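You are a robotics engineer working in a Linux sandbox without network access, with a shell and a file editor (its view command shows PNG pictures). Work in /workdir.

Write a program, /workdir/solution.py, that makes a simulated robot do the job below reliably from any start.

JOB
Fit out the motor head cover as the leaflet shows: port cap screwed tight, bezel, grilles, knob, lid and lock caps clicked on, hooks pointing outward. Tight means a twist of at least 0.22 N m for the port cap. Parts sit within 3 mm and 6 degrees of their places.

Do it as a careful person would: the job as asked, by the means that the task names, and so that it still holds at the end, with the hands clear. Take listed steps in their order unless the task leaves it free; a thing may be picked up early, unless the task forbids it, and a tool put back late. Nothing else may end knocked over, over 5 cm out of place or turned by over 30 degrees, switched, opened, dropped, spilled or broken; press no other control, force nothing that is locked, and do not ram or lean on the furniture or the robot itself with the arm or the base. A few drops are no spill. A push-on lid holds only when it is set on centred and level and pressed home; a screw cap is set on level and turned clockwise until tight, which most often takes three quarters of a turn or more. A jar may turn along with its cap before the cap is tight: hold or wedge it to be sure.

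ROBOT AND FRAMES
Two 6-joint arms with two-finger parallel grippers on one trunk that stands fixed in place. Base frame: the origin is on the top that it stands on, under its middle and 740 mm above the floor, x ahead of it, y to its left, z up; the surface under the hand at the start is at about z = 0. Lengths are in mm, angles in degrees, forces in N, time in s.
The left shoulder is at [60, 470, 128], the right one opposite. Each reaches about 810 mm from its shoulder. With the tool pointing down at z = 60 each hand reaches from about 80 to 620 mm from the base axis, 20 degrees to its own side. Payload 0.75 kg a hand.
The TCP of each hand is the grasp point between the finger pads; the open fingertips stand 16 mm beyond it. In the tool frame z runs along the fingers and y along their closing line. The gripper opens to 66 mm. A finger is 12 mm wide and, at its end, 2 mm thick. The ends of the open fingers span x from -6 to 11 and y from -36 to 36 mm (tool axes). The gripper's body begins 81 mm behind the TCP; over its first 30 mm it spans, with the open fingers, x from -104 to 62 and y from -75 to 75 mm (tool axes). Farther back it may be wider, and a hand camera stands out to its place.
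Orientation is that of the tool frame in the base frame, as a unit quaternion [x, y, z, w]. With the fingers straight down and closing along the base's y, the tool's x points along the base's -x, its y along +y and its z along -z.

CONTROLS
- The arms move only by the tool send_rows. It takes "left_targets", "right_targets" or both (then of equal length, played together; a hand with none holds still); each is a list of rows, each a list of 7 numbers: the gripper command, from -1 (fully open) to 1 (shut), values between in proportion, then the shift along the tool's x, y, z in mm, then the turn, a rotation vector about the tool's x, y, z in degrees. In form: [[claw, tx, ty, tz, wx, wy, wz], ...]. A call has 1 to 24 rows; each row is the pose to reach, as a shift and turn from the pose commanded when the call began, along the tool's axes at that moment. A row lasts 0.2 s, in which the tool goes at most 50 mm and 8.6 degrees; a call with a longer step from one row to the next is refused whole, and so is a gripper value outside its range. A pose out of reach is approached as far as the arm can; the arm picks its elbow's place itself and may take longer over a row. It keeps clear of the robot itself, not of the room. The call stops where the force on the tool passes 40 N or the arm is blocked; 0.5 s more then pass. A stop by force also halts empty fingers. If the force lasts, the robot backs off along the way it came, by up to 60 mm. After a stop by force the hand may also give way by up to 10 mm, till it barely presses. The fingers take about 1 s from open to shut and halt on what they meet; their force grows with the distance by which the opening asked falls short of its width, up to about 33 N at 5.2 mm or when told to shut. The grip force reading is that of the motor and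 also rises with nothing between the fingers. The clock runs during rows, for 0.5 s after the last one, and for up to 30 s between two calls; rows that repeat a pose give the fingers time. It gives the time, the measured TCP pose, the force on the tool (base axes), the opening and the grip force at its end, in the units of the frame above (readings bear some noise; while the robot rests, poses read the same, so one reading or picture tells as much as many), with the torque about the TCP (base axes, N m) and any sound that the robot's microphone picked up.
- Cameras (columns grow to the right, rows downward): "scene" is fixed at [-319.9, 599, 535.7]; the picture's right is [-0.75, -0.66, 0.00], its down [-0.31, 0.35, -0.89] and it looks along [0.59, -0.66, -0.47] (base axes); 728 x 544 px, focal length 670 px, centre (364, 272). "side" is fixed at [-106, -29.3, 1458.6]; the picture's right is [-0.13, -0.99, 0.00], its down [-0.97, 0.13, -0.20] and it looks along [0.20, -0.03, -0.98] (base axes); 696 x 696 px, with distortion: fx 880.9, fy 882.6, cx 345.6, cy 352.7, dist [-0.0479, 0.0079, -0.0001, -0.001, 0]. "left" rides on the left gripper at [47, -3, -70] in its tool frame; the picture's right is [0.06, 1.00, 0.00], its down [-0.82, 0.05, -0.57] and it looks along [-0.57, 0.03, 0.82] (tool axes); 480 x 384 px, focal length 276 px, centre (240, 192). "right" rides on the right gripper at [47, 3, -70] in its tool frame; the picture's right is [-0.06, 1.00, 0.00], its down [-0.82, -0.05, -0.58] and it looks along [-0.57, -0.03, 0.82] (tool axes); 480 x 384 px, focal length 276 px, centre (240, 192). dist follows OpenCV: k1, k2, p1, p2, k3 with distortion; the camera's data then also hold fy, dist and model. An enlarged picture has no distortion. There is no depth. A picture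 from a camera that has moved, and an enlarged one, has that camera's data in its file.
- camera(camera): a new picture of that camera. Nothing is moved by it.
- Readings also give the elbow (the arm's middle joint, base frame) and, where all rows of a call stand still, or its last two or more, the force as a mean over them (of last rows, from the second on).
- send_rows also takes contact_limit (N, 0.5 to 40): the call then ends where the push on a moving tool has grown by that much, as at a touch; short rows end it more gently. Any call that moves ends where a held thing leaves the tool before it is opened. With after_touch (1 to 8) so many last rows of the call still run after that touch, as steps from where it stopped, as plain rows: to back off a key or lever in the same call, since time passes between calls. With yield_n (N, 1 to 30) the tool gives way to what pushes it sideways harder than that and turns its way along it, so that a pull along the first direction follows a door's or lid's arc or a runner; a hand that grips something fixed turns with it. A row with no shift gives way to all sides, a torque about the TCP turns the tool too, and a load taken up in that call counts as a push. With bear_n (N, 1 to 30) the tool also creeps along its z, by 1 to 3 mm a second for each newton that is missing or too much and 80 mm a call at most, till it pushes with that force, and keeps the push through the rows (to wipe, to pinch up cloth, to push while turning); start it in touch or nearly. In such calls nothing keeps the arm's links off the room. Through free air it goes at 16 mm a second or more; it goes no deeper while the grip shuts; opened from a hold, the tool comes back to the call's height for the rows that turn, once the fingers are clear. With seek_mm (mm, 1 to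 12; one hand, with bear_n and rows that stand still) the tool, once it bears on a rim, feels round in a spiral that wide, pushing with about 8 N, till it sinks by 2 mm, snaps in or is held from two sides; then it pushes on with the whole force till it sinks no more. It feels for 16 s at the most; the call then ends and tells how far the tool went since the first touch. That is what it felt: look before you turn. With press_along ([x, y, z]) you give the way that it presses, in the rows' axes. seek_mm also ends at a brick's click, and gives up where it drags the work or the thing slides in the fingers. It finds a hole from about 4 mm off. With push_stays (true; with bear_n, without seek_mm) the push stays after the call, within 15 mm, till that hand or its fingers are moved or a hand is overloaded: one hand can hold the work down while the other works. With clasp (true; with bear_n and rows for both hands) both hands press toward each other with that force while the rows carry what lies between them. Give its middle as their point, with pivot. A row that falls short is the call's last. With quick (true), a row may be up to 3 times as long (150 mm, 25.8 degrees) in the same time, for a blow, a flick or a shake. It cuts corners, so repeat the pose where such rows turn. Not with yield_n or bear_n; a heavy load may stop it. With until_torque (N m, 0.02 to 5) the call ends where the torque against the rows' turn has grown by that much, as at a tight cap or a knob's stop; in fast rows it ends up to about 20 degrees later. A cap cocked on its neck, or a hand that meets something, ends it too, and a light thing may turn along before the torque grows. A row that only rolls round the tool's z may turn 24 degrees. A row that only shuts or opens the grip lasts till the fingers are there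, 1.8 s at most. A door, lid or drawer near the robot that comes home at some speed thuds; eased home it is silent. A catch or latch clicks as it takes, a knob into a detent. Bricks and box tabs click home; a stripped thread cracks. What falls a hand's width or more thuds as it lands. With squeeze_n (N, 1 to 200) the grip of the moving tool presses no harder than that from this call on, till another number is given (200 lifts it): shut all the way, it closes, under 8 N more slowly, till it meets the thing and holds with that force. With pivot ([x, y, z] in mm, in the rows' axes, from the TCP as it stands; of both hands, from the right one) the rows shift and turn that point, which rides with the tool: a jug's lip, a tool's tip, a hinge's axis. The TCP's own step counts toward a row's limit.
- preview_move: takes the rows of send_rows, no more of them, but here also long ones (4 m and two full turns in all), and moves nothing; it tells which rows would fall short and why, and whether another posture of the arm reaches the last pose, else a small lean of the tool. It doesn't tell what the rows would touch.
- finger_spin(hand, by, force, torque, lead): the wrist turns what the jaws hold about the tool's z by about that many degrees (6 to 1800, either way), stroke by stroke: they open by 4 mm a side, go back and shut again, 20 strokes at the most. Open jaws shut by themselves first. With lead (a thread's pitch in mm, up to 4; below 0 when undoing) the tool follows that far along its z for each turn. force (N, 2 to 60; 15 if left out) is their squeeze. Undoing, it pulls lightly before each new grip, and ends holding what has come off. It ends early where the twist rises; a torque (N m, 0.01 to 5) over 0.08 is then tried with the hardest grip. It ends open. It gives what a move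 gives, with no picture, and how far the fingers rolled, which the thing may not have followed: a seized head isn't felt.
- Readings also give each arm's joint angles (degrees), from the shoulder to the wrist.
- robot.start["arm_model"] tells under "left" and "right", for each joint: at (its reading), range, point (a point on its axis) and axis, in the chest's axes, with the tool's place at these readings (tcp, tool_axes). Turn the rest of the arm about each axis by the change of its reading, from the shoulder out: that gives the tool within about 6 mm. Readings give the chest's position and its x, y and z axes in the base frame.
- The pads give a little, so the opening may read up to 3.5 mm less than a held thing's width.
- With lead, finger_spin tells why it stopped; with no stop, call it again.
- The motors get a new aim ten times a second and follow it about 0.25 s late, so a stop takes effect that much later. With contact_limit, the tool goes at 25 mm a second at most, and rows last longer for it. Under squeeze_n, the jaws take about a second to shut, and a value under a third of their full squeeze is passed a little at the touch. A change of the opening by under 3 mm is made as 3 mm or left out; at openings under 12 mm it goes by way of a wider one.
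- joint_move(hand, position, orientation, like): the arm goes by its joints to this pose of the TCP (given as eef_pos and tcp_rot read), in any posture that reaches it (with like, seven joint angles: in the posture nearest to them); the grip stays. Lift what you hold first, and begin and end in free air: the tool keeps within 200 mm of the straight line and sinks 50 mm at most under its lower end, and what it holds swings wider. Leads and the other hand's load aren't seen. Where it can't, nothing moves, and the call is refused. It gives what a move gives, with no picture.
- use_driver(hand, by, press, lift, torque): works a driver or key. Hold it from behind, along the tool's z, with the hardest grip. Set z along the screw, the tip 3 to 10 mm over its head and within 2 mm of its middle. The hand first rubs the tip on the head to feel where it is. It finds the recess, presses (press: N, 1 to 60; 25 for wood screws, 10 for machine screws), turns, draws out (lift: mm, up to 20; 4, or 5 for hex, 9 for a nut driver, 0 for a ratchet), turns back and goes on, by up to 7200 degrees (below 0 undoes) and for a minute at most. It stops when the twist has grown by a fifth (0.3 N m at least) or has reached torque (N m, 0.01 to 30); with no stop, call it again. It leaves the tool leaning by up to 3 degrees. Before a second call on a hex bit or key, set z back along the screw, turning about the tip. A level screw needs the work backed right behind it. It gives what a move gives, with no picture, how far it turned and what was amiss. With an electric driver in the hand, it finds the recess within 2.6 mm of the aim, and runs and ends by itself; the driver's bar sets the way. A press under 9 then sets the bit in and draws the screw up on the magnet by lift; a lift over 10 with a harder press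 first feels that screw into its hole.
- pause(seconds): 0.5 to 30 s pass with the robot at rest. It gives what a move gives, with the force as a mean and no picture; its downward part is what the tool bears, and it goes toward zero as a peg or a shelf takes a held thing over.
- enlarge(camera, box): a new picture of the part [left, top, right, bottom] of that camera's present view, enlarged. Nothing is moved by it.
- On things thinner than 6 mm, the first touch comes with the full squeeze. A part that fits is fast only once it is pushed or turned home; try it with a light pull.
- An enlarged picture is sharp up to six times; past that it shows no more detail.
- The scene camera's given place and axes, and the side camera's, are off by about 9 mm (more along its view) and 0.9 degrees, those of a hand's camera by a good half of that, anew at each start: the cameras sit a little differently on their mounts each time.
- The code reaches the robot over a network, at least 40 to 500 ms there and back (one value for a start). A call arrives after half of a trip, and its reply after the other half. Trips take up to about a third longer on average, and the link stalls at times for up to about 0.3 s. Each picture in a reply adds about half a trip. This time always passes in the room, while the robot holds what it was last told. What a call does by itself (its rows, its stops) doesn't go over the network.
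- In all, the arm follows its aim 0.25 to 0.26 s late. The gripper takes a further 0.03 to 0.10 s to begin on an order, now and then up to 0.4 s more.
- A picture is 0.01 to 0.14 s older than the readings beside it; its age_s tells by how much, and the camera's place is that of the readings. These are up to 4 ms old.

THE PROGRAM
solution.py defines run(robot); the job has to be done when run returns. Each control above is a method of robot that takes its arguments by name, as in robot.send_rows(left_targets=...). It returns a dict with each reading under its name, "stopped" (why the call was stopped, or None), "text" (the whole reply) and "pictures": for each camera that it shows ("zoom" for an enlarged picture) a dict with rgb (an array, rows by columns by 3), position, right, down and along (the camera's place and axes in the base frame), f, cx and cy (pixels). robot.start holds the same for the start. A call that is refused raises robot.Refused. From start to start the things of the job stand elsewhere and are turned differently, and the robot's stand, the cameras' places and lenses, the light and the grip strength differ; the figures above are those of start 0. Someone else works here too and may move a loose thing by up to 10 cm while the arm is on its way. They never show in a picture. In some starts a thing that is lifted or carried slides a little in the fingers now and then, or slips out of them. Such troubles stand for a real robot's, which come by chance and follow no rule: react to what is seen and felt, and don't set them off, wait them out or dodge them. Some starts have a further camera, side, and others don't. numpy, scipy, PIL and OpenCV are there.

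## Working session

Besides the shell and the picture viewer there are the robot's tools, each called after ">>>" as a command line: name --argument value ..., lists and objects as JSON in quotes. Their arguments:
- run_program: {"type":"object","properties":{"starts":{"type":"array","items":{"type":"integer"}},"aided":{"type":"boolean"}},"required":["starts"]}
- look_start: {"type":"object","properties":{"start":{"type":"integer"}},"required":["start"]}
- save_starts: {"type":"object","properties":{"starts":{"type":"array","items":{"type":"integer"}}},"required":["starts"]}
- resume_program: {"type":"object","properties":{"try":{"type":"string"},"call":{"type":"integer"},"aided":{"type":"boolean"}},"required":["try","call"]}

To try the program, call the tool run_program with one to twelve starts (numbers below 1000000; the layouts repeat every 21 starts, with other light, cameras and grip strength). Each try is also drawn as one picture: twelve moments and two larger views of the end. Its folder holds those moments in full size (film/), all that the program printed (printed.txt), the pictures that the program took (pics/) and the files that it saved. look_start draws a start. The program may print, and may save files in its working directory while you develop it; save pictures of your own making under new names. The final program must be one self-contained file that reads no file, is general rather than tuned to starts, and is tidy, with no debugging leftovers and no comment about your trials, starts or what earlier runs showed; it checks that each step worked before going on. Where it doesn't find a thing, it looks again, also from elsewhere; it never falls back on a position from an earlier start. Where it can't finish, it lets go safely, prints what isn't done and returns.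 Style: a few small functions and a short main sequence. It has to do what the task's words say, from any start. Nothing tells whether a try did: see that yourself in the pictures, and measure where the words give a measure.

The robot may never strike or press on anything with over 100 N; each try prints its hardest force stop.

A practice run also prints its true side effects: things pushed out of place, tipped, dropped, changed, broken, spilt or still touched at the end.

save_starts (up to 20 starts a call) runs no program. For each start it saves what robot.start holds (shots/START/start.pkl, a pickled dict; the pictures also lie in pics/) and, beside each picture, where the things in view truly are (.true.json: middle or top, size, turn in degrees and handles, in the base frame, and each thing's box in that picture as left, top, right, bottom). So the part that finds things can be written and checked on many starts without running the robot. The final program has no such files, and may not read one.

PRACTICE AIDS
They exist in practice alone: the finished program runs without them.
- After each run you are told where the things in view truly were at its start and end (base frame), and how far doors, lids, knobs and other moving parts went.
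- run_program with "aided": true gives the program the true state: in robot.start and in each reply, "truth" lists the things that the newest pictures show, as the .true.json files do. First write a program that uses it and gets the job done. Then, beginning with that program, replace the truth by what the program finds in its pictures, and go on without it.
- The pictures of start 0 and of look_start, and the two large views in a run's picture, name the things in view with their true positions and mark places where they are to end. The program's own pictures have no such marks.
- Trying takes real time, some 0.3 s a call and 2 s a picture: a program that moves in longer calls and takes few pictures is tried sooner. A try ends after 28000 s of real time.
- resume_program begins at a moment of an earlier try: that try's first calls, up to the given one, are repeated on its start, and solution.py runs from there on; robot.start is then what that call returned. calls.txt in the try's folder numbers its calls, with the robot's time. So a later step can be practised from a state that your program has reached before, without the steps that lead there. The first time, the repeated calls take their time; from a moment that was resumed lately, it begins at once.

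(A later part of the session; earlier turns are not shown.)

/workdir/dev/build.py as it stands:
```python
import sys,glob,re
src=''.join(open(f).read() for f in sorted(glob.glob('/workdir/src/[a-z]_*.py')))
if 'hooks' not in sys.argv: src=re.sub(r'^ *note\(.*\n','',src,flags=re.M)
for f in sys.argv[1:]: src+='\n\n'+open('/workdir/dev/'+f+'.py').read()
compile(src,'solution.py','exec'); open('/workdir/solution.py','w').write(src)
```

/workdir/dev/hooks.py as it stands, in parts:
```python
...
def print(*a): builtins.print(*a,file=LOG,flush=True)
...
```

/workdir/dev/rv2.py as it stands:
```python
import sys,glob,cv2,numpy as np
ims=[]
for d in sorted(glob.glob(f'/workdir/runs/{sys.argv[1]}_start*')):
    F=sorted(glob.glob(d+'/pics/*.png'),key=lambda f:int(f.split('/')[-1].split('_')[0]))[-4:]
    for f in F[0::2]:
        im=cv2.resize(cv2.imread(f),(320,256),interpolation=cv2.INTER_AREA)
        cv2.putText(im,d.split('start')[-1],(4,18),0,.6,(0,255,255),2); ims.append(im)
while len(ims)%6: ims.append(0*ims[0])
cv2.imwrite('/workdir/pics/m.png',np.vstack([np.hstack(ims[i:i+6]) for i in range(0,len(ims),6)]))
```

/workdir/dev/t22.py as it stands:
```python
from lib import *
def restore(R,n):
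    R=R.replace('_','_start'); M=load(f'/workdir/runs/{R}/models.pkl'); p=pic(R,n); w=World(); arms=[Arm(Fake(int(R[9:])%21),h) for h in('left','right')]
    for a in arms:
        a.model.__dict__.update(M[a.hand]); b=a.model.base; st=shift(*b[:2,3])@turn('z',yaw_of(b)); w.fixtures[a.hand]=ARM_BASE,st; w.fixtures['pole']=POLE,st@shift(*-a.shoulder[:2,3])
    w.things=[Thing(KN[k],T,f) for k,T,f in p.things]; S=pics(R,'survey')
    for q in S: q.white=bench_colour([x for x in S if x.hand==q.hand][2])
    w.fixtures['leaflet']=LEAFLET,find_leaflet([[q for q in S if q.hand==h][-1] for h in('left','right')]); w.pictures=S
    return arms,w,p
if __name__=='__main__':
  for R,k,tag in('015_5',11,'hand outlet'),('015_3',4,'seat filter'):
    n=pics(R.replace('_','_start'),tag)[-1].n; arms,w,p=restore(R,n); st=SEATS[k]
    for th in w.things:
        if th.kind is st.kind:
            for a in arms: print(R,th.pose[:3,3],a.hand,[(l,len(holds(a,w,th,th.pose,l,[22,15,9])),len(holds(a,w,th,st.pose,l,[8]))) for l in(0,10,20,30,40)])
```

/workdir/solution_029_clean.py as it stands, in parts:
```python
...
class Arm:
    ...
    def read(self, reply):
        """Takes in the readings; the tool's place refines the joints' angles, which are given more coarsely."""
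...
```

```bash
cd /workdir/dev && export PYTHONPATH=.:$PYTHONPATH && cat t24.py && (timeout 500 python3 t24.py 023_53 023_42 023_43 023_45 023_48 023_49 > /tmp/a.txt 2>&1 & timeout 500 python3 t24.py 023_50 023_51 023_52 023_54 023_57 023_59 > /tmp/b.txt 2>&1; wait); cat /tmp/a.txt /tmp/b.txt | cut -c1-200 | tail -30; cd ..; python3 dev/rv2.py 028
```

```text
from t22 import *
# planner dry run on the true layouts with nominal arms
def layout(s):
    T=truth(s); return T
def dry(arms,w):
    for t in w.things:
        if t.kind.period==180 and abs(yaw_of(t.pose))>90: t.pose=t.pose@turn('z',180)
    out=[]
    for st in SEATS:
        goal=shift(z=st.inside)@st.pose; o=st.kind.name[:3]+':'
        if not w.loose(st.kind): w.things.append(Thing(st.kind,st.pose,True)); continue
        for rep in range(2):
            ths=w.loose(st.kind); way=min([Plan(),*(plan(arms,w,t,t.pose,goal) for t in ths)],key=lambda x:x.cost)
            rel=[relay(arms,w,t,goal,min(way.cost-20,150)) for t in ths if way.cost>40 and not rep]; f=min([way,*(r for r in rel if r.arm)],key=lambda x:x.cost)
            if not f.arm: o+='NONE'; ths[0].fitted=True; ths[0].pose=st.pose; break
            o+='%s%.0f/%.0f'%(f.arm.hand[0].upper(),180-tilt_of(f.grasp),f.cost); f.thing.pose=f.goal
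            if f is way: f.thing.fitted=True; f.thing.pose=st.pose; break
            o+='>'
        if abs(yaw_of(inv(st.pose)@f.goal))>90 and not st.kind.round: o+='F'
        if f.cost>22 or '>' in o or 'F' in o: out.append(o)
    return out
if __name__=='__main__':
  for a in sys.argv[1:]:
    t0=time.time()
    if '_' in a:
        n=int(sorted(f for f in glob.glob(f'/workdir/runs/{a.replace("_","_start")}/p0[01]*.pkl') if load(f)['tag']!='survey')[0][-8:-4]); arms,w,p=restore(a,n)
    else: arms,w=setup(int(a))
    print(a,*dry(arms,w),'%.0fs'%(time.time()-t0),flush=True)
023_53 fil:R20/30>R0/4 out:L25/33 lid:L25/32 han:L20/26 25s
023_42 gri:R0/30 red:R10/32 out:L0/3>R0/3 lid:L25/29 11s
023_43 out:L20/8>R0/3 loc:R0/10>L10/10 hoo:R20/24 26s
023_45 sea:R10/17>L10/15 por:R0/9>L10/8 fil:L25/38 gri:R0/7>L0/5 loc:R0/11>L10/11 hoo:R0/7>L0/4 43s
023_48 sea:R10/23 loc:R0/10>L10/9 hoo:R20/24 21s
023_49 out:L10/6>R0/3 han:L15/23 loc:R0/10>L10/9 hoo:R20/26 23s
023_50 sea:R10/25 bez:L5/23 loc:R0/10>L10/10 20s
023_51 con:R20/23 out:L0/8>R0/4 lid:R25/25 han:L20/19>R5/6 18s
023_52 sea:R10/27 out:L15/23 loc:R5/11>L10/10 hoo:R20/25 20s
023_54 loc:R0/14>L15/14 hoo:R25/30 23s
023_57 sea:R20/31 out:L20/25 han:L20/24 loc:R0/10>L10/10 hoo:R20/25 19s
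023_59 sea:R0/16>L10/15 por:R0/10>L10/10 gri:R0/6>L0/5 loc:R0/11>L10/10 hoo:R0/7>L0/5 43s
```

```bash
cd /workdir && python3 dev/build.py && wc -l solution.py && awk 'length>120' solution.py | wc -l && grep -c 'note(' solution.py; python3 -c "
import ast;ast.parse(open('solution.py').read());exec(open('solution.py').read());print('ok')"; rm -rf src_029; cp -r src src_029; cp solution.py solution_029_clean.py; diff solution_028_clean.py solution.py
```

```text
1750 solution.py
0
0
ok
1075a1076,1080
> def best_of(*fits):
>     """The first of some fits, unless a later one is clearly better."""
>     return functools.reduce(lambda best, other: other if other.score > 1.2 * best.score else best, fits)
> 
> 
1077c1082,1087
<     """The best fit of a thing near its pose, sought from several places since rows of slats or ribs mislead."""
---
>     """The best fit of a thing near its pose, sought from several poses since rows of slats, ribs or holes mislead."""
>     def best_near(pose, reach):
>         steps = apply(turn('z', yaw_of(pose)), [(x, y, 0) for x in (0, -11, 11) for y in range(-reach, reach + 1, 11)])
>         return max((measure(pictures, world, thing, lying(3, 6), guess=shift(*step) @ pose) for step in steps),
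>                    key=lambda fit: fit.score)
> 
1079d1088
<     steps = apply(turn('z', yaw_of(thing.pose)), [(x, y, 0) for x in (0, -11, 11) for y in (0, -11, 11)])
1081,1083c1090
<         start = found.pose
<         found = max((measure(pictures, world, thing, lying(3, 6), guess=shift(*step) @ start) for step in steps),
<                     key=lambda fit: fit.score)
---
>         start, found = found.pose, best_near(found.pose, 11)
1086c1093
<     return found
---
>     return best_of(found, best_near(found.pose @ turn('z', 180), 33)) if thing.kind.period == 360 else found
1104c1111,1112
<     weights = {picture: view for view, picture in views[:4 if fallen else 3] if view > (.4 if fallen else .6)}
---
>     least = .4 if fallen or thing.kind.radius > 50 else .6
>     weights = {picture: view for view, picture in views[:4 if fallen else 3] if view > least}
1272a1281,1282
>     wrist, pole = links(q)[4][:2, 3], apply(inv(arm.shoulder), [-40, 0, 0])[:2]
>     from_pole = norm(pole - wrist * np.clip(pole @ wrist / (wrist @ wrist), 0, 1))
1274c1284,1285
<             + max(0., 130 - from_shoulder) + sum(20 * max(0., 1 - norm(q - other) / 25) for other in arm.mishaps))
---
>             + max(0., 130 - from_shoulder) + max(0., 120 - from_pole)
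>             + sum(20 * max(0., 1 - norm(q - other) / 25) for other in arm.mishaps))
1320,1321c1331,1332
<     places = [np.array([x, y, DECK * (np.hypot(x, y) < 155)])
<               for x in range(-300, 200, 15) for y in range(-420, 421, 15) if abs(np.hypot(x, y) - 155) > 25 + kind.radius]
---
>     places = [np.array([x, y, DECK * (np.hypot(x, y) < 155)]) for x in range(-300, 200, 15)
>               for y in range(-420, 421, 15) if abs(np.hypot(x, y) - 155) > 25 + kind.radius]
1391,1395d1401
< def best_of(*fits):
<     """The first of some fits, unless a later one is clearly better."""
<     return functools.reduce(lambda best, other: other if other.score > 1.2 * best.score else best, fits)
< 
< 
1692,1693c1698,1701
<     set_down(hold, next((spot for spot in spots if awkwardness(arm, spot @ hold.grasp) < 25
<                          and world.hand_clearance(spot @ hold.grasp, 66, hold.thing) > 5), hold.origin))
---
>     spot = next((spot for spot in spots if awkwardness(arm, spot @ hold.grasp) < 25
>                  and world.hand_clearance(spot @ hold.grasp, 66, hold.thing) > 5), hold.origin)
>     arm.mishaps.append(arm.joints(spot @ hold.grasp))
>     set_down(hold, spot)
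```

View /workdir/pics/m.png

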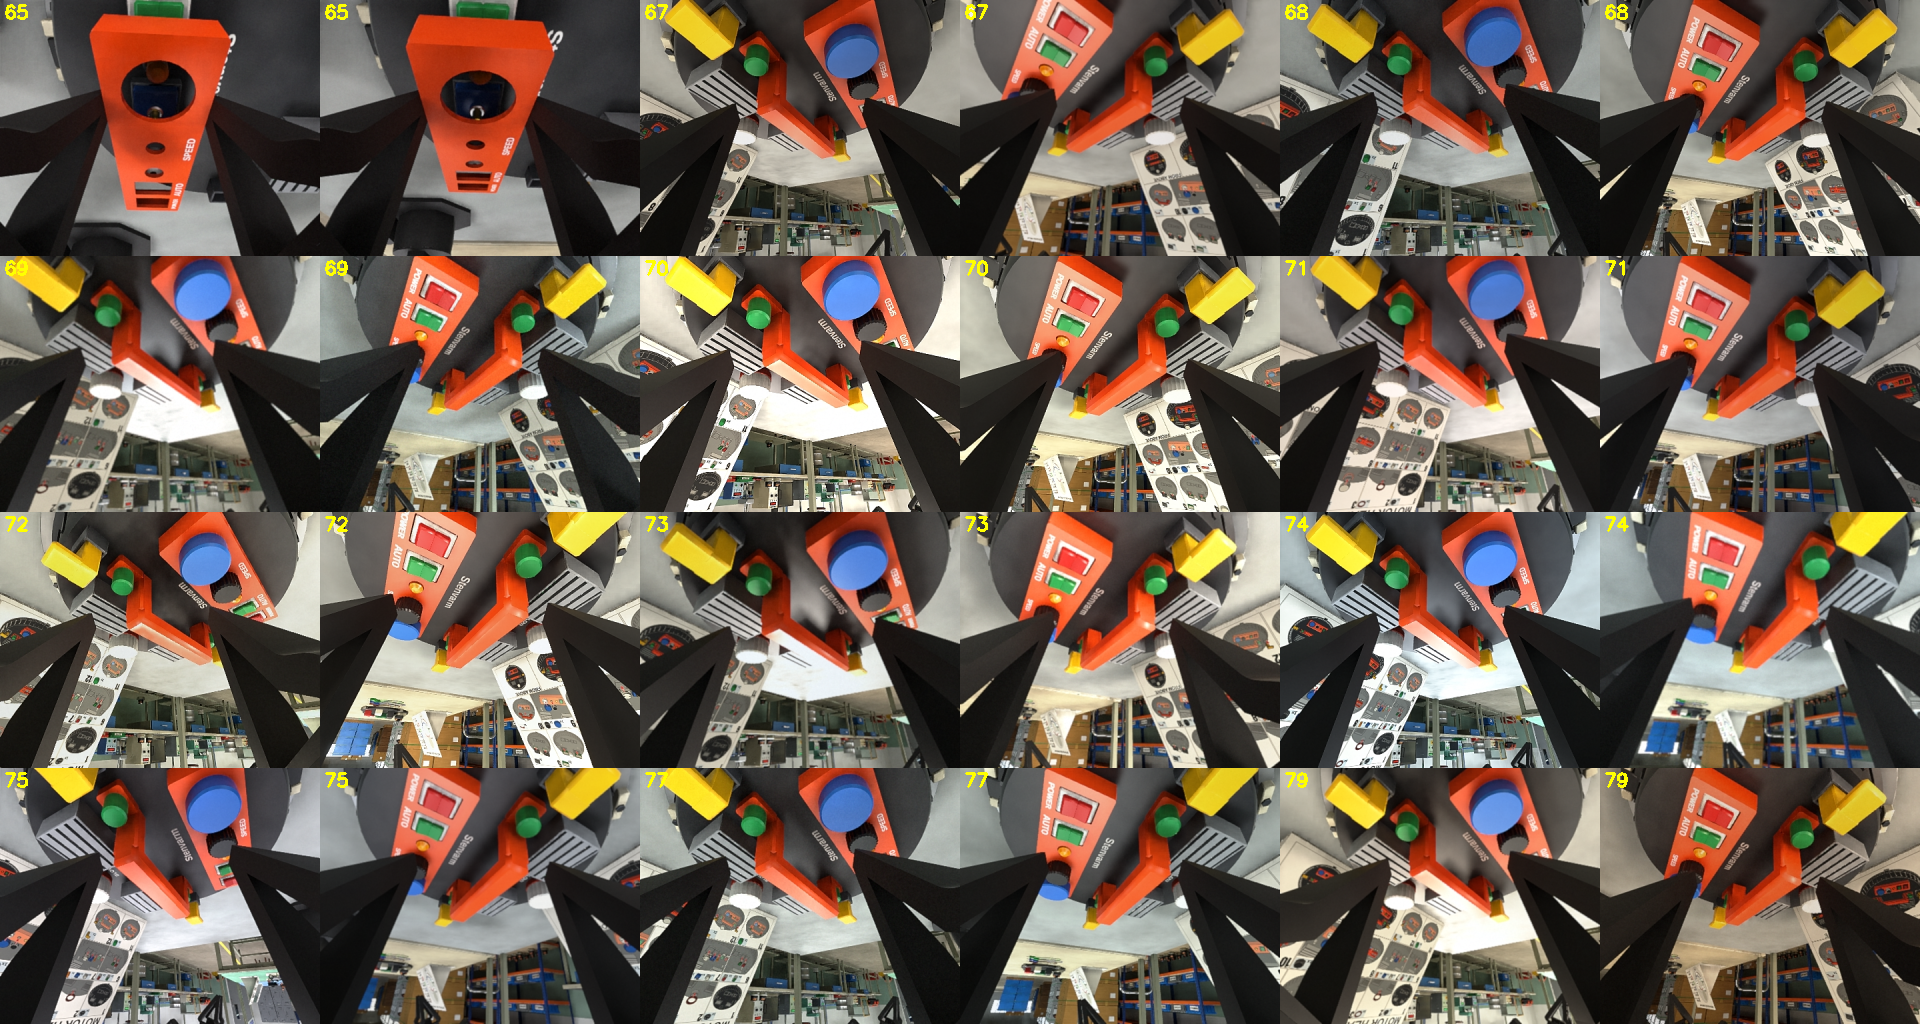

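>>> run_program --starts '[76,78,80,81,82,83,84,85,86,87,88,95]'

```text
start 76: the program ran to its end; ended at 993 s after 612 calls; force stops 0; side effects: none; picture: runs/029_start76/film.png
truly, at the start (base frame, mm): red rocker switch middle [301.0, 126.0, 14.0], turned -75.0 degrees; green rocker switch middle [107.0, 135.0, 14.0], turned -115.0 degrees; pilot lens middle [341.0, 126.0, 12.0], turned -117.0 degrees; speed controller middle [175.0, 300.0, 16.0], turned -77.0 degrees; tool outlet middle [111.0, 275.0, 15.0], turned -120.0 degrees; port seal middle [205.0, -428.0, 5.0], turned -65.0 degrees; cover handle middle [442.0, 230.0, 30.0], turned -88.0 degrees; exhaust filter middle [232.0, -244.0, 10.0], turned -92.0 degrees; cord hook middle [462.0, -270.0, 21.0], turned 63.0 degrees; exhaust filter middle [134.0, -283.0, 10.0], turned -100.0 degrees; cord hook middle [528.0, -325.0, 21.0], turned -107.0 degrees; switch bezel middle [361.0, 257.0, 11.0], turned -90.0 degrees; speed knob middle [385.0, 135.0, 8.0], turned -124.0 degrees; outlet lid middle [215.0, 191.0, 7.0], turned -50.0 degrees; port cap middle [388.0, -402.0, 11.0], turned -72.0 degrees; exhaust grille middle [315.0, -293.0, 12.0], turned -77.0 degrees
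truly, at the end (base frame, mm): red rocker switch middle [267.0, 12.0, 70.0], turned -90.0 degrees; green rocker switch middle [266.0, -15.0, 70.0], turned -91.0 degrees; pilot lens middle [266.0, -40.0, 68.0], turned -147.0 degrees; speed controller middle [266.0, -67.0, 72.0], turned -91.0 degrees; tool outlet middle [266.0, -105.0, 71.0], turned -91.0 degrees; port seal middle [438.0, -53.0, 60.0], turned 124.0 degrees; cover handle middle [338.0, -51.0, 86.0], turned -91.0 degrees; exhaust filter middle [391.0, 9.0, 66.0], turned -91.0 degrees; cord hook middle [340.0, 75.0, 77.0], turned 89.0 degrees; exhaust filter middle [389.0, -115.0, 66.0], turned -91.0 degrees; cord hook middle [336.0, -179.0, 77.0], turned -91.0 degrees; switch bezel middle [266.0, -51.0, 67.0], turned -91.0 degrees; speed knob middle [266.0, -67.0, 86.0], turned -136.0 degrees; outlet lid middle [266.0, -105.0, 84.0], turned -61.0 degrees; port cap middle [438.0, -53.0, 76.0], turned -52.0 degrees; exhaust grille middle [391.0, 10.0, 68.0], turned -91.0 degrees
All parts are fitted.

start 78: the program ran to its end; ended at 1087 s after 643 calls; force stops 0; side effects: none; picture: runs/029_start78/film.png
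truly, at the start (base frame, mm): red rocker switch middle [118.0, 41.0, 14.0], turned -97.0 degrees; green rocker switch middle [227.0, 141.0, 14.0], turned -58.0 degrees; pilot lens middle [293.0, 162.0, 12.0], turned -74.0 degrees; speed controller middle [100.0, 226.0, 16.0], turned -96.0 degrees; tool outlet middle [348.0, 406.0, 15.0], turned -95.0 degrees; port seal middle [121.0, -343.0, 5.0], turned -80.0 degrees; cover handle middle [455.0, 291.0, 30.0], turned -99.0 degrees; exhaust filter middle [198.0, -291.0, 10.0], turned -97.0 degrees; cord hook middle [448.0, -296.0, 21.0], turned 100.0 degrees; exhaust filter middle [212.0, -370.0, 10.0], turned -119.0 degrees; cord hook middle [382.0, -390.0, 21.0], turned -74.0 degrees; switch bezel middle [384.0, 287.0, 11.0], turned -93.0 degrees; speed knob middle [325.0, 240.0, 8.0], turned -99.0 degrees; outlet lid middle [213.0, 225.0, 7.0], turned -125.0 degrees; port cap middle [471.0, -458.0, 11.0], turned -73.0 degrees; exhaust grille middle [315.0, -289.0, 12.0], turned -79.0 degrees
truly, at the end (base frame, mm): red rocker switch middle [269.0, 12.0, 70.0], turned -91.0 degrees; green rocker switch middle [268.0, -16.0, 70.0], turned -90.0 degrees; pilot lens middle [268.0, -40.0, 68.0], turned -126.0 degrees; speed controller middle [268.0, -68.0, 72.0], turned -90.0 degrees; tool outlet middle [267.0, -105.0, 71.0], turned -91.0 degrees; port seal middle [440.0, -52.0, 60.0], turned -79.0 degrees; cover handle middle [339.0, -51.0, 86.0], turned -90.0 degrees; exhaust filter middle [392.0, 10.0, 66.0], turned -90.0 degrees; cord hook middle [341.0, 75.0, 77.0], turned 89.0 degrees; exhaust filter middle [391.0, -114.0, 66.0], turned -90.0 degrees; cord hook middle [339.0, -178.0, 77.0], turned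 -91.0 degrees; switch bezel middle [268.0, -51.0, 67.0], turned -91.0 degrees; speed knob middle [268.0, -68.0, 86.0], turned -121.0 degrees; outlet lid middle [267.0, -105.0, 84.0], turned -142.0 degrees; port cap middle [440.0, -52.0, 76.0], turned -38.0 degrees; exhaust grille middle [392.0, 11.0, 68.0], turned -90.0 degrees
All parts are fitted.

start 80: the program ran to its end; ended at 1239 s after 699 calls; force stops 0; side effects: none; picture: runs/029_start80/film.png
truly, at the start (base frame, mm): red rocker switch middle [131.0, 204.0, 14.0], turned -86.0 degrees; green rocker switch middle [222.0, 275.0, 14.0], turned -82.0 degrees; pilot lens middle [309.0, 263.0, 12.0], turned -125.0 degrees; speed controller middle [130.0, 304.0, 16.0], turned -105.0 degrees; tool outlet middle [298.0, 501.0, 15.0], turned -77.0 degrees; port seal middle [276.0, -407.0, 5.0], turned -105.0 degrees; cover handle middle [473.0, 400.0, 30.0], turned -87.0 degrees; exhaust filter middle [131.0, -102.0, 10.0], turned -89.0 degrees; cord hook middle [487.0, -181.0, 21.0], turned 95.0 degrees; exhaust filter middle [128.0, -207.0, 10.0], turned -67.0 degrees; cord hook middle [562.0, -212.0, 21.0], turned -71.0 degrees; switch bezel middle [386.0, 375.0, 11.0], turned -83.0 degrees; speed knob middle [399.0, 233.0, 8.0], turned -63.0 degrees; outlet lid middle [265.0, 386.0, 7.0], turned -115.0 degrees; port cap middle [518.0, -282.0, 11.0], turned -114.0 degrees; exhaust grille middle [322.0, -198.0, 12.0], turned -111.0 degrees
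truly, at the end (base frame, mm): red rocker switch middle [266.0, 114.0, 70.0], turned -90.0 degrees; green rocker switch middle [266.0, 86.0, 70.0], turned -90.0 degrees; pilot lens middle [266.0, 62.0, 68.0], turned -178.0 degrees; speed controller middle [266.0, 34.0, 72.0], turned -90.0 degrees; tool outlet middle [266.0, -4.0, 71.0], turned -90.0 degrees; port seal middle [438.0, 51.0, 60.0], turned 3.0 degrees; cover handle middle [338.0, 51.0, 86.0], turned -90.0 degrees; exhaust filter middle [389.0, 114.0, 66.0], turned -90.0 degrees; cord hook middle [337.0, 178.0, 77.0], turned 90.0 degrees; exhaust filter middle [390.0, -11.0, 66.0], turned -90.0 degrees; cord hook middle [338.0, -76.0, 77.0], turned -90.0 degrees; switch bezel middle [266.0, 51.0, 67.0], turned -89.0 degrees; speed knob middle [266.0, 34.0, 86.0], turned -74.0 degrees; outlet lid middle [266.0, -4.0, 84.0], turned -149.0 degrees; port cap middle [438.0, 51.0, 76.0], turned -52.0 degrees; exhaust grille middle [390.0, 113.0, 68.0], turned -90.0 degrees
All parts are fitted.

start 81: the program ran to its end; ended at 1418 s after 717 calls; force stops 0; side effects: none; picture: runs/029_start81/film.png
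truly, at the start (base frame, mm): red rocker switch middle [207.0, 225.0, 14.0], turned -89.0 degrees; green rocker switch middle [111.0, 278.0, 14.0], turned -79.0 degrees; pilot lens middle [315.0, 261.0, 12.0], turned -53.0 degrees; speed controller middle [117.0, 333.0, 16.0], turned -83.0 degrees; tool outlet middle [317.0, 493.0, 15.0], turned -102.0 degrees; port seal middle [136.0, -357.0, 5.0], turned -71.0 degrees; cover handle middle [459.0, 312.0, 30.0], turned -75.0 degrees; exhaust filter middle [156.0, -172.0, 10.0], turned -101.0 degrees; cord hook middle [450.0, -196.0, 21.0], turned 119.0 degrees; exhaust filter middle [201.0, -264.0, 10.0], turned -109.0 degrees; cord hook middle [517.0, -250.0, 21.0], turned -77.0 degrees; switch bezel middle [375.0, 310.0, 11.0], turned -85.0 degrees; speed knob middle [208.0, 325.0, 8.0], turned -92.0 degrees; outlet lid middle [241.0, 378.0, 7.0], turned -81.0 degrees; port cap middle [326.0, -334.0, 11.0], turned -90.0 degrees; exhaust grille middle [304.0, -153.0, 12.0], turned -78.0 degrees
truly, at the end (base frame, mm): red rocker switch middle [267.0, 114.0, 70.0], turned -90.0 degrees; green rocker switch middle [267.0, 86.0, 70.0], turned -90.0 degrees; pilot lens middle [267.0, 61.0, 68.0], turned -100.0 degrees; speed controller middle [267.0, 33.0, 72.0], turned -90.0 degrees; tool outlet middle [268.0, -5.0, 71.0], turned -90.0 degrees; port seal middle [439.0, 52.0, 60.0], turned -25.0 degrees; cover handle middle [339.0, 52.0, 86.0], turned -90.0 degrees; exhaust filter middle [391.0, 114.0, 66.0], turned -90.0 degrees; cord hook middle [338.0, 177.0, 77.0], turned 90.0 degrees; exhaust filter middle [392.0, -10.0, 66.0], turned -90.0 degrees; cord hook middle [340.0, -75.0, 77.0], turned -90.0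 degrees; switch bezel middle [267.0, 51.0, 67.0], turned -90.0 degrees; speed knob middle [267.0, 33.0, 86.0], turned -105.0 degrees; outlet lid middle [268.0, -5.0, 84.0], turned -110.0 degrees; port cap middle [439.0, 52.0, 76.0], turned 9.0 degrees; exhaust grille middle [391.0, 114.0, 68.0], turned -89.0 degrees
All parts are fitted.

start 82: the program ran to its end; ended at 1221 s after 656 calls; force stops 0; side effects: none; picture: runs/029_start82/film.png
truly, at the start (base frame, mm): red rocker switch middle [67.0, 80.0, 14.0], turned -74.0 degrees; green rocker switch middle [162.0, 185.0, 14.0], turned -117.0 degrees; pilot lens middle [224.0, 165.0, 12.0], turned -103.0 degrees; speed controller middle [152.0, 300.0, 16.0], turned -88.0 degrees; tool outlet middle [52.0, 256.0, 15.0], turned -95.0 degrees; port seal middle [267.0, -515.0, 5.0], turned -74.0 degrees; cover handle middle [454.0, 278.0, 30.0], turned -61.0 degrees; exhaust filter middle [192.0, -275.0, 10.0], turned -79.0 degrees; cord hook middle [385.0, -265.0, 21.0], turned 85.0 degrees; exhaust filter middle [166.0, -378.0, 10.0], turned -70.0 degrees; cord hook middle [464.0, -325.0, 21.0], turned -115.0 degrees; switch bezel middle [341.0, 265.0, 11.0], turned -80.0 degrees; speed knob middle [140.0, 137.0, 8.0], turned -105.0 degrees; outlet lid middle [248.0, 296.0, 7.0], turned -110.0 degrees; port cap middle [398.0, -484.0, 11.0], turned -60.0 degrees; exhaust grille middle [271.0, -291.0, 12.0], turned -85.0 degrees
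truly, at the end (base frame, mm): red rocker switch middle [218.0, 12.0, 70.0], turned -90.0 degrees; green rocker switch middle [217.0, -16.0, 70.0], turned -90.0 degrees; pilot lens middle [217.0, -40.0, 68.0], turned -140.0 degrees; speed controller middle [217.0, -68.0, 72.0], turned -90.0 degrees; tool outlet middle [216.0, -106.0, 71.0], turned -90.0 degrees; port seal middle [389.0, -52.0, 60.0], turned 11.0 degrees; cover handle middle [289.0, -51.0, 86.0], turned -90.0 degrees; exhaust filter middle [341.0, 10.0, 66.0], turned -90.0 degrees; cord hook middle [290.0, 75.0, 77.0], turned 90.0 degrees; exhaust filter middle [340.0, -114.0, 66.0], turned -90.0 degrees; cord hook middle [288.0, -178.0, 77.0], turned -90.0 degrees; switch bezel middle [217.0, -51.0, 67.0], turned -92.0 degrees; speed knob middle [217.0, -68.0, 86.0], turned -106.0 degrees; outlet lid middle [216.0, -106.0, 84.0], turned -149.0 degrees; port cap middle [389.0, -52.0, 76.0], turned -20.0 degrees; exhaust grille middle [342.0, 10.0, 68.0], turned -90.0 degrees
All parts are fitted.

start 83: the program ran to its end; ended at 1167 s after 688 calls; force stops 0; side effects: none; picture: runs/029_start83/film.png
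truly, at the start (base frame, mm): red rocker switch middle [206.0, 228.0, 14.0], turned -87.0 degrees; green rocker switch middle [134.0, 324.0, 14.0], turned -104.0 degrees; pilot lens middle [288.0, 269.0, 12.0], turned -93.0 degrees; speed controller middle [104.0, 265.0, 16.0], turned -128.0 degrees; tool outlet middle [317.0, 510.0, 15.0], turned -71.0 degrees; port seal middle [173.0, -353.0, 5.0], turned -63.0 degrees; cover handle middle [473.0, 395.0, 30.0], turned -80.0 degrees; exhaust filter middle [112.0, -48.0, 10.0], turned -109.0 degrees; cord hook middle [560.0, -165.0, 21.0], turned 90.0 degrees; exhaust filter middle [167.0, -197.0, 10.0], turned -125.0 degrees; cord hook middle [497.0, -158.0, 21.0], turned -51.0 degrees; switch bezel middle [383.0, 341.0, 11.0], turned -102.0 degrees; speed knob middle [240.0, 292.0, 8.0], turned -55.0 degrees; outlet lid middle [205.0, 393.0, 7.0], turned -89.0 degrees; port cap middle [393.0, -399.0, 11.0], turned -77.0 degrees; exhaust grille middle [335.0, -158.0, 12.0], turned -107.0 degrees
truly, at the end (base frame, mm): red rocker switch middle [267.0, 114.0, 70.0], turned -90.0 degrees; green rocker switch middle [267.0, 86.0, 70.0], turned -90.0 degrees; pilot lens middle [267.0, 62.0, 68.0], turned -138.0 degrees; speed controller middle [267.0, 34.0, 72.0], turned -90.0 degrees; tool outlet middle [267.0, -4.0, 71.0], turned -90.0 degrees; port seal middle [439.0, 51.0, 60.0], turned 53.0 degrees; cover handle middle [339.0, 50.0, 86.0], turned -90.0 degrees; exhaust filter middle [391.0, 113.0, 66.0], turned -90.0 degrees; cord hook middle [339.0, -76.0, 77.0], turned -90.0 degrees; exhaust filter middle [391.0, -11.0, 66.0], turned -90.0 degrees; cord hook middle [339.0, 177.0, 77.0], turned 90.0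 degrees; switch bezel middle [267.0, 51.0, 67.0], turned -90.0 degrees; speed knob middle [267.0, 34.0, 86.0], turned -60.0 degrees; outlet lid middle [267.0, -4.0, 84.0], turned -15.0 degrees; port cap middle [439.0, 51.0, 76.0], turned 23.0 degrees; exhaust grille middle [391.0, 113.0, 68.0], turned -90.0 degrees
All parts are fitted.

start 84: the program ran to its end; ended at 1093 s after 615 calls; force stops 1, the hardest at 40 N; side effects: none; picture: runs/029_start84/film.png
truly, at the start (base frame, mm): red rocker switch middle [98.0, 34.0, 14.0], turned -77.0 degrees; green rocker switch middle [203.0, 176.0, 14.0], turned -89.0 degrees; pilot lens middle [257.0, 166.0, 12.0], turned -80.0 degrees; speed controller middle [164.0, 278.0, 16.0], turned -77.0 degrees; tool outlet middle [92.0, 270.0, 15.0], turned -79.0 degrees; port seal middle [204.0, -535.0, 5.0], turned -110.0 degrees; cover handle middle [424.0, 185.0, 30.0], turned -103.0 degrees; exhaust filter middle [150.0, -328.0, 10.0], turned -99.0 degrees; cord hook middle [432.0, -372.0, 21.0], turned 81.0 degrees; exhaust filter middle [49.0, -317.0, 10.0], turned -54.0 degrees; cord hook middle [426.0, -440.0, 21.0], turned -72.0 degrees; switch bezel middle [326.0, 213.0, 11.0], turned -92.0 degrees; speed knob middle [250.0, 208.0, 8.0], turned -115.0 degrees; outlet lid middle [143.0, 205.0, 7.0], turned -102.0 degrees; port cap middle [433.0, -503.0, 11.0], turned -72.0 degrees; exhaust grille middle [267.0, -345.0, 12.0], turned -72.0 degrees
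truly, at the end (base frame, mm): red rocker switch middle [217.0, -37.0, 70.0], turned -89.0 degrees; green rocker switch middle [217.0, -65.0, 70.0], turned -90.0 degrees; pilot lens middle [217.0, -89.0, 68.0], turned -122.0 degrees; speed controller middle [218.0, -116.0, 72.0], turned -90.0 degrees; tool outlet middle [217.0, -155.0, 71.0], turned -90.0 degrees; port seal middle [389.0, -99.0, 60.0], turned 7.0 degrees; cover handle middle [289.0, -99.0, 86.0], turned -90.0 degrees; exhaust filter middle [341.0, -37.0, 66.0], turned -90.0 degrees; cord hook middle [289.0, 27.0, 77.0], turned 90.0 degrees; exhaust filter middle [341.0, -162.0, 66.0], turned -90.0 degrees; cord hook middle [289.0, -226.0, 77.0], turned -90.0 degrees; switch bezel middle [217.0, -100.0, 67.0], turned -90.0 degrees; speed knob middle [218.0, -116.0, 86.0], turned -135.0 degrees; outlet lid middle [217.0, -155.0, 84.0], turned -103.0 degrees; port cap middle [389.0, -99.0, 76.0], turned -6.0 degrees; exhaust grille middle [341.0, -37.0, 68.0], turned -90.0 degrees
All parts are fitted.

start 85: the program ran to its end; ended at 1352 s after 761 calls; force stops 0; side effects: none; picture: runs/029_start85/film.png
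truly, at the start (base frame, mm): red rocker switch middle [111.0, 64.0, 14.0], turned -124.0 degrees; green rocker switch middle [263.0, 131.0, 14.0], turned -80.0 degrees; pilot lens middle [283.0, 180.0, 12.0], turned -83.0 degrees; speed controller middle [115.0, 155.0, 16.0], turned -58.0 degrees; tool outlet middle [101.0, 309.0, 15.0], turned -86.0 degrees; port seal middle [231.0, -379.0, 5.0], turned -112.0 degrees; cover handle middle [449.0, 216.0, 30.0], turned -86.0 degrees; exhaust filter middle [133.0, -261.0, 10.0], turned -68.0 degrees; cord hook middle [464.0, -273.0, 21.0], turned 76.0 degrees; exhaust filter middle [210.0, -265.0, 10.0], turned -58.0 degrees; cord hook middle [468.0, -343.0, 21.0], turned -93.0 degrees; switch bezel middle [374.0, 252.0, 11.0], turned -94.0 degrees; speed knob middle [216.0, 133.0, 8.0], turned -87.0 degrees; outlet lid middle [214.0, 201.0, 7.0], turned -98.0 degrees; port cap middle [446.0, -450.0, 11.0], turned -111.0 degrees; exhaust grille middle [318.0, -270.0, 12.0], turned -106.0 degrees
truly, at the end (base frame, mm): red rocker switch middle [268.0, 11.0, 70.0], turned -91.0 degrees; green rocker switch middle [267.0, -16.0, 70.0], turned -90.0 degrees; pilot lens middle [267.0, -41.0, 68.0], turned -111.0 degrees; speed controller middle [266.0, -69.0, 72.0], turned -91.0 degrees; tool outlet middle [266.0, -106.0, 71.0], turned -91.0 degrees; port seal middle [439.0, -54.0, 60.0], turned -41.0 degrees; cover handle middle [339.0, -53.0, 86.0], turned -91.0 degrees; exhaust filter middle [392.0, 8.0, 66.0], turned -91.0 degrees; cord hook middle [337.0, -179.0, 77.0], turned -91.0 degrees; exhaust filter middle [390.0, -116.0, 66.0], turned -91.0 degrees; cord hook middle [341.0, 74.0, 77.0], turned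 89.0 degrees; switch bezel middle [267.0, -52.0, 67.0], turned -91.0 degrees; speed knob middle [266.0, -69.0, 86.0], turned -106.0 degrees; outlet lid middle [266.0, -106.0, 84.0], turned -119.0 degrees; port cap middle [439.0, -54.0, 76.0], turned -67.0 degrees; exhaust grille middle [392.0, 8.0, 68.0], turned -91.0 degrees
All parts are fitted.

start 86: the program ran to its end; ended at 826 s after 587 calls; force stops 0; side effects: none; picture: runs/029_start86/film.png
truly, at the start (base frame, mm): red rocker switch middle [119.0, 150.0, 14.0], turned -120.0 degrees; green rocker switch middle [29.0, 141.0, 14.0], turned -91.0 degrees; pilot lens middle [184.0, 129.0, 12.0], turned -61.0 degrees; speed controller middle [37.0, 189.0, 16.0], turned -72.0 degrees; tool outlet middle [33.0, 269.0, 15.0], turned -81.0 degrees; port seal middle [10.0, -332.0, 5.0], turned -126.0 degrees; cover handle middle [362.0, 227.0, 30.0], turned -82.0 degrees; exhaust filter middle [37.0, -146.0, 10.0], turned -103.0 degrees; cord hook middle [452.0, -176.0, 21.0], turned 66.0 degrees; exhaust filter middle [93.0, -323.0, 10.0], turned -123.0 degrees; cord hook middle [345.0, -280.0, 21.0], turned -119.0 degrees; switch bezel middle [282.0, 254.0, 11.0], turned -87.0 degrees; speed knob middle [101.0, 239.0, 8.0], turned -118.0 degrees; outlet lid middle [198.0, 314.0, 7.0], turned -96.0 degrees; port cap middle [269.0, -484.0, 11.0], turned -62.0 degrees; exhaust grille middle [222.0, -283.0, 12.0], turned -85.0 degrees
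truly, at the end (base frame, mm): red rocker switch middle [168.0, 14.0, 70.0], turned -90.0 degrees; green rocker switch middle [168.0, -14.0, 70.0], turned -90.0 degrees; pilot lens middle [168.0, -39.0, 68.0], turned -83.0 degrees; speed controller middle [168.0, -67.0, 72.0], turned -90.0 degrees; tool outlet middle [168.0, -105.0, 71.0], turned -90.0 degrees; port seal middle [340.0, -50.0, 60.0], turned -104.0 degrees; cover handle middle [240.0, -49.0, 86.0], turned -90.0 degrees; exhaust filter middle [292.0, 12.0, 66.0], turned -90.0 degrees; cord hook middle [240.0, 76.0, 77.0], turned 90.0 degrees; exhaust filter middle [292.0, -112.0, 66.0], turned -90.0 degrees; cord hook middle [239.0, -177.0, 77.0], turned -90.0 degrees; switch bezel middle [168.0, -50.0, 67.0], turned -91.0 degrees; speed knob middle [168.0, -67.0, 86.0], turned -105.0 degrees; outlet lid middle [168.0, -105.0, 84.0], turned -130.0 degrees; port cap middle [340.0, -50.0, 76.0], turned 9.0 degrees; exhaust grille middle [292.0, 12.0, 68.0], turned -90.0 degrees
All parts are fitted.

start 87: the program ran to its end; ended at 1311 s after 686 calls; force stops 0; side effects: none; picture: runs/029_start87/film.png
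truly, at the start (base frame, mm): red rocker switch middle [224.0, 254.0, 14.0], turned -68.0 degrees; green rocker switch middle [334.0, 241.0, 14.0], turned -83.0 degrees; pilot lens middle [279.0, 264.0, 12.0], turned -69.0 degrees; speed controller middle [135.0, 265.0, 16.0], turned -119.0 degrees; tool outlet middle [363.0, 484.0, 15.0], turned -127.0 degrees; port seal middle [173.0, -348.0, 5.0], turned -57.0 degrees; cover handle middle [467.0, 392.0, 30.0], turned -104.0 degrees; exhaust filter middle [163.0, -190.0, 10.0], turned -100.0 degrees; cord hook middle [460.0, -215.0, 21.0], turned 104.0 degrees; exhaust filter middle [232.0, -220.0, 10.0], turned -107.0 degrees; cord hook middle [568.0, -247.0, 21.0], turned -98.0 degrees; switch bezel middle [371.0, 360.0, 11.0], turned -92.0 degrees; speed knob middle [247.0, 338.0, 8.0], turned -85.0 degrees; outlet lid middle [190.0, 342.0, 7.0], turned -73.0 degrees; port cap middle [328.0, -359.0, 11.0], turned -93.0 degrees; exhaust grille middle [309.0, -188.0, 12.0], turned -95.0 degrees
truly, at the end (base frame, mm): red rocker switch middle [268.0, 113.0, 70.0], turned -91.0 degrees; green rocker switch middle [268.0, 85.0, 70.0], turned -90.0 degrees; pilot lens middle [267.0, 61.0, 68.0], turned -120.0 degrees; speed controller middle [267.0, 33.0, 72.0], turned -90.0 degrees; tool outlet middle [268.0, -5.0, 71.0], turned -90.0 degrees; port seal middle [440.0, 49.0, 60.0], turned 33.0 degrees; cover handle middle [340.0, 50.0, 86.0], turned -90.0 degrees; exhaust filter middle [392.0, 111.0, 66.0], turned -90.0 degrees; cord hook middle [340.0, 176.0, 77.0], turned 90.0 degrees; exhaust filter middle [391.0, -13.0, 66.0], turned -90.0 degrees; cord hook middle [339.0, -77.0, 77.0], turned -90.0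 degrees; switch bezel middle [268.0, 50.0, 67.0], turned -90.0 degrees; speed knob middle [267.0, 33.0, 86.0], turned -120.0 degrees; outlet lid middle [268.0, -5.0, 84.0], turned -59.0 degrees; port cap middle [440.0, 49.0, 76.0], turned -7.0 degrees; exhaust grille middle [392.0, 112.0, 68.0], turned -90.0 degrees
All parts are fitted.

start 88: the program ran to its end; ended at 1043 s after 693 calls; force stops 0; side effects: none; picture: runs/029_start88/film.png
truly, at the start (base frame, mm): red rocker switch middle [112.0, 133.0, 14.0], turned -121.0 degrees; green rocker switch middle [154.0, 285.0, 14.0], turned -83.0 degrees; pilot lens middle [157.0, 185.0, 12.0], turned -98.0 degrees; speed controller middle [104.0, 271.0, 16.0], turned -67.0 degrees; tool outlet middle [288.0, 502.0, 15.0], turned -89.0 degrees; port seal middle [130.0, -267.0, 5.0], turned -50.0 degrees; cover handle middle [478.0, 387.0, 30.0], turned -90.0 degrees; exhaust filter middle [248.0, -154.0, 10.0], turned -67.0 degrees; cord hook middle [527.0, -123.0, 21.0], turned 58.0 degrees; exhaust filter middle [156.0, -164.0, 10.0], turned -103.0 degrees; cord hook middle [486.0, -248.0, 21.0], turned -87.0 degrees; switch bezel middle [370.0, 375.0, 11.0], turned -93.0 degrees; speed knob middle [346.0, 243.0, 8.0], turned -86.0 degrees; outlet lid middle [212.0, 415.0, 7.0], turned -102.0 degrees; port cap middle [464.0, -356.0, 11.0], turned -63.0 degrees; exhaust grille middle [320.0, -174.0, 12.0], turned -84.0 degrees
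truly, at the end (base frame, mm): red rocker switch middle [266.0, 114.0, 70.0], turned -90.0 degrees; green rocker switch middle [266.0, 86.0, 70.0], turned -89.0 degrees; pilot lens middle [266.0, 62.0, 68.0], turned -113.0 degrees; speed controller middle [266.0, 34.0, 72.0], turned -90.0 degrees; tool outlet middle [266.0, -4.0, 71.0], turned -90.0 degrees; port seal middle [438.0, 52.0, 60.0], turned 4.0 degrees; cover handle middle [338.0, 51.0, 86.0], turned -90.0 degrees; exhaust filter middle [390.0, 113.0, 66.0], turned -89.0 degrees; cord hook middle [338.0, 178.0, 77.0], turned 90.0 degrees; exhaust filter middle [391.0, -10.0, 66.0], turned -90.0 degrees; cord hook middle [339.0, -76.0, 77.0], turned -90.0 degrees; switch bezel middle [267.0, 51.0, 67.0], turned -89.0 degrees; speed knob middle [266.0, 34.0, 86.0], turned -105.0 degrees; outlet lid middle [266.0, -4.0, 84.0], turned -33.0 degrees; port cap middle [439.0, 52.0, 76.0], turned 39.0 degrees; exhaust grille middle [391.0, -11.0, 68.0], turned -90.0 degrees
All parts are fitted.

start 95: the program ran to its end; ended at 1201 s after 633 calls; force stops 0; side effects: none; picture: runs/029_start95/film.png
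truly, at the start (base frame, mm): red rocker switch middle [119.0, 95.0, 14.0], turned -89.0 degrees; green rocker switch middle [194.0, 87.0, 14.0], turned -106.0 degrees; pilot lens middle [229.0, 143.0, 12.0], turned -100.0 degrees; speed controller middle [149.0, 251.0, 16.0], turned -74.0 degrees; tool outlet middle [72.0, 227.0, 15.0], turned -129.0 degrees; port seal middle [220.0, -517.0, 5.0], turned -57.0 degrees; cover handle middle [392.0, 168.0, 30.0], turned -85.0 degrees; exhaust filter middle [78.0, -222.0, 10.0], turned -118.0 degrees; cord hook middle [401.0, -299.0, 21.0], turned 98.0 degrees; exhaust filter middle [158.0, -372.0, 10.0], turned -73.0 degrees; cord hook middle [341.0, -442.0, 21.0], turned -56.0 degrees; switch bezel middle [328.0, 219.0, 11.0], turned -88.0 degrees; speed knob middle [338.0, 82.0, 8.0], turned -114.0 degrees; outlet lid middle [241.0, 258.0, 7.0], turned -63.0 degrees; port cap middle [311.0, -509.0, 11.0], turned -125.0 degrees; exhaust grille middle [265.0, -319.0, 12.0], turned -76.0 degrees
truly, at the end (base frame, mm): red rocker switch middle [218.0, -37.0, 70.0], turned -91.0 degrees; green rocker switch middle [218.0, -66.0, 70.0], turned -91.0 degrees; pilot lens middle [217.0, -89.0, 68.0], turned -134.0 degrees; speed controller middle [217.0, -117.0, 72.0], turned -90.0 degrees; tool outlet middle [216.0, -156.0, 71.0], turned -91.0 degrees; port seal middle [389.0, -103.0, 60.0], turned 49.0 degrees; cover handle middle [289.0, -101.0, 86.0], turned -91.0 degrees; exhaust filter middle [342.0, -40.0, 66.0], turned -91.0 degrees; cord hook middle [287.0, -228.0, 77.0], turned -91.0 degrees; exhaust filter middle [340.0, -164.0, 66.0], turned -91.0 degrees; cord hook middle [290.0, 25.0, 77.0], turned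 89.0 degrees; switch bezel middle [217.0, -101.0, 67.0], turned -91.0 degrees; speed knob middle [217.0, -117.0, 86.0], turned -150.0 degrees; outlet lid middle [216.0, -156.0, 84.0], turned -92.0 degrees; port cap middle [389.0, -103.0, 76.0], turned -67.0 degrees; exhaust grille middle [342.0, -40.0, 68.0], turned -91.0 degrees
All parts are fitted.
```

```bash
cd /workdir && python3 dev/rv2.py 029 && python3 - <<'E'
import glob,re
for d in sorted(glob.glob('runs/029_start*')):
    L=[l.split() for l in open(d+'/calls.txt') if l.strip()]
    s=''.join({'camera':'c','enlarge':'e','send_rows':'s','joint_move':'J'}.get(l[3],'?') for l in L)
    print(d[-2:],'J',[i+1 for i,c in enumerate(s) if c=='J'][2:],'looks',[(m.start()+1,m.end()) for m in re.finditer('(s{1,2}c){4,}',s) if m.start()>110 and m.end()<len(s)-4], 'pics',s.count('c')+s.count('e'))
E
```

```text
76 J [] looks [] pics 170
78 J [] looks [] pics 183
80 J [] looks [] pics 186
81 J [98, 102] looks [(545, 572)] pics 196
82 J [] looks [(441, 475)] pics 187
83 J [] looks [] pics 186
84 J [137] looks [] pics 172
85 J [] looks [(465, 502), (636, 689)] pics 223
86 J [] looks [] pics 166
87 J [] looks [] pics 186
88 J [511] looks [] pics 187
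95 J [226] looks [] pics 175
```

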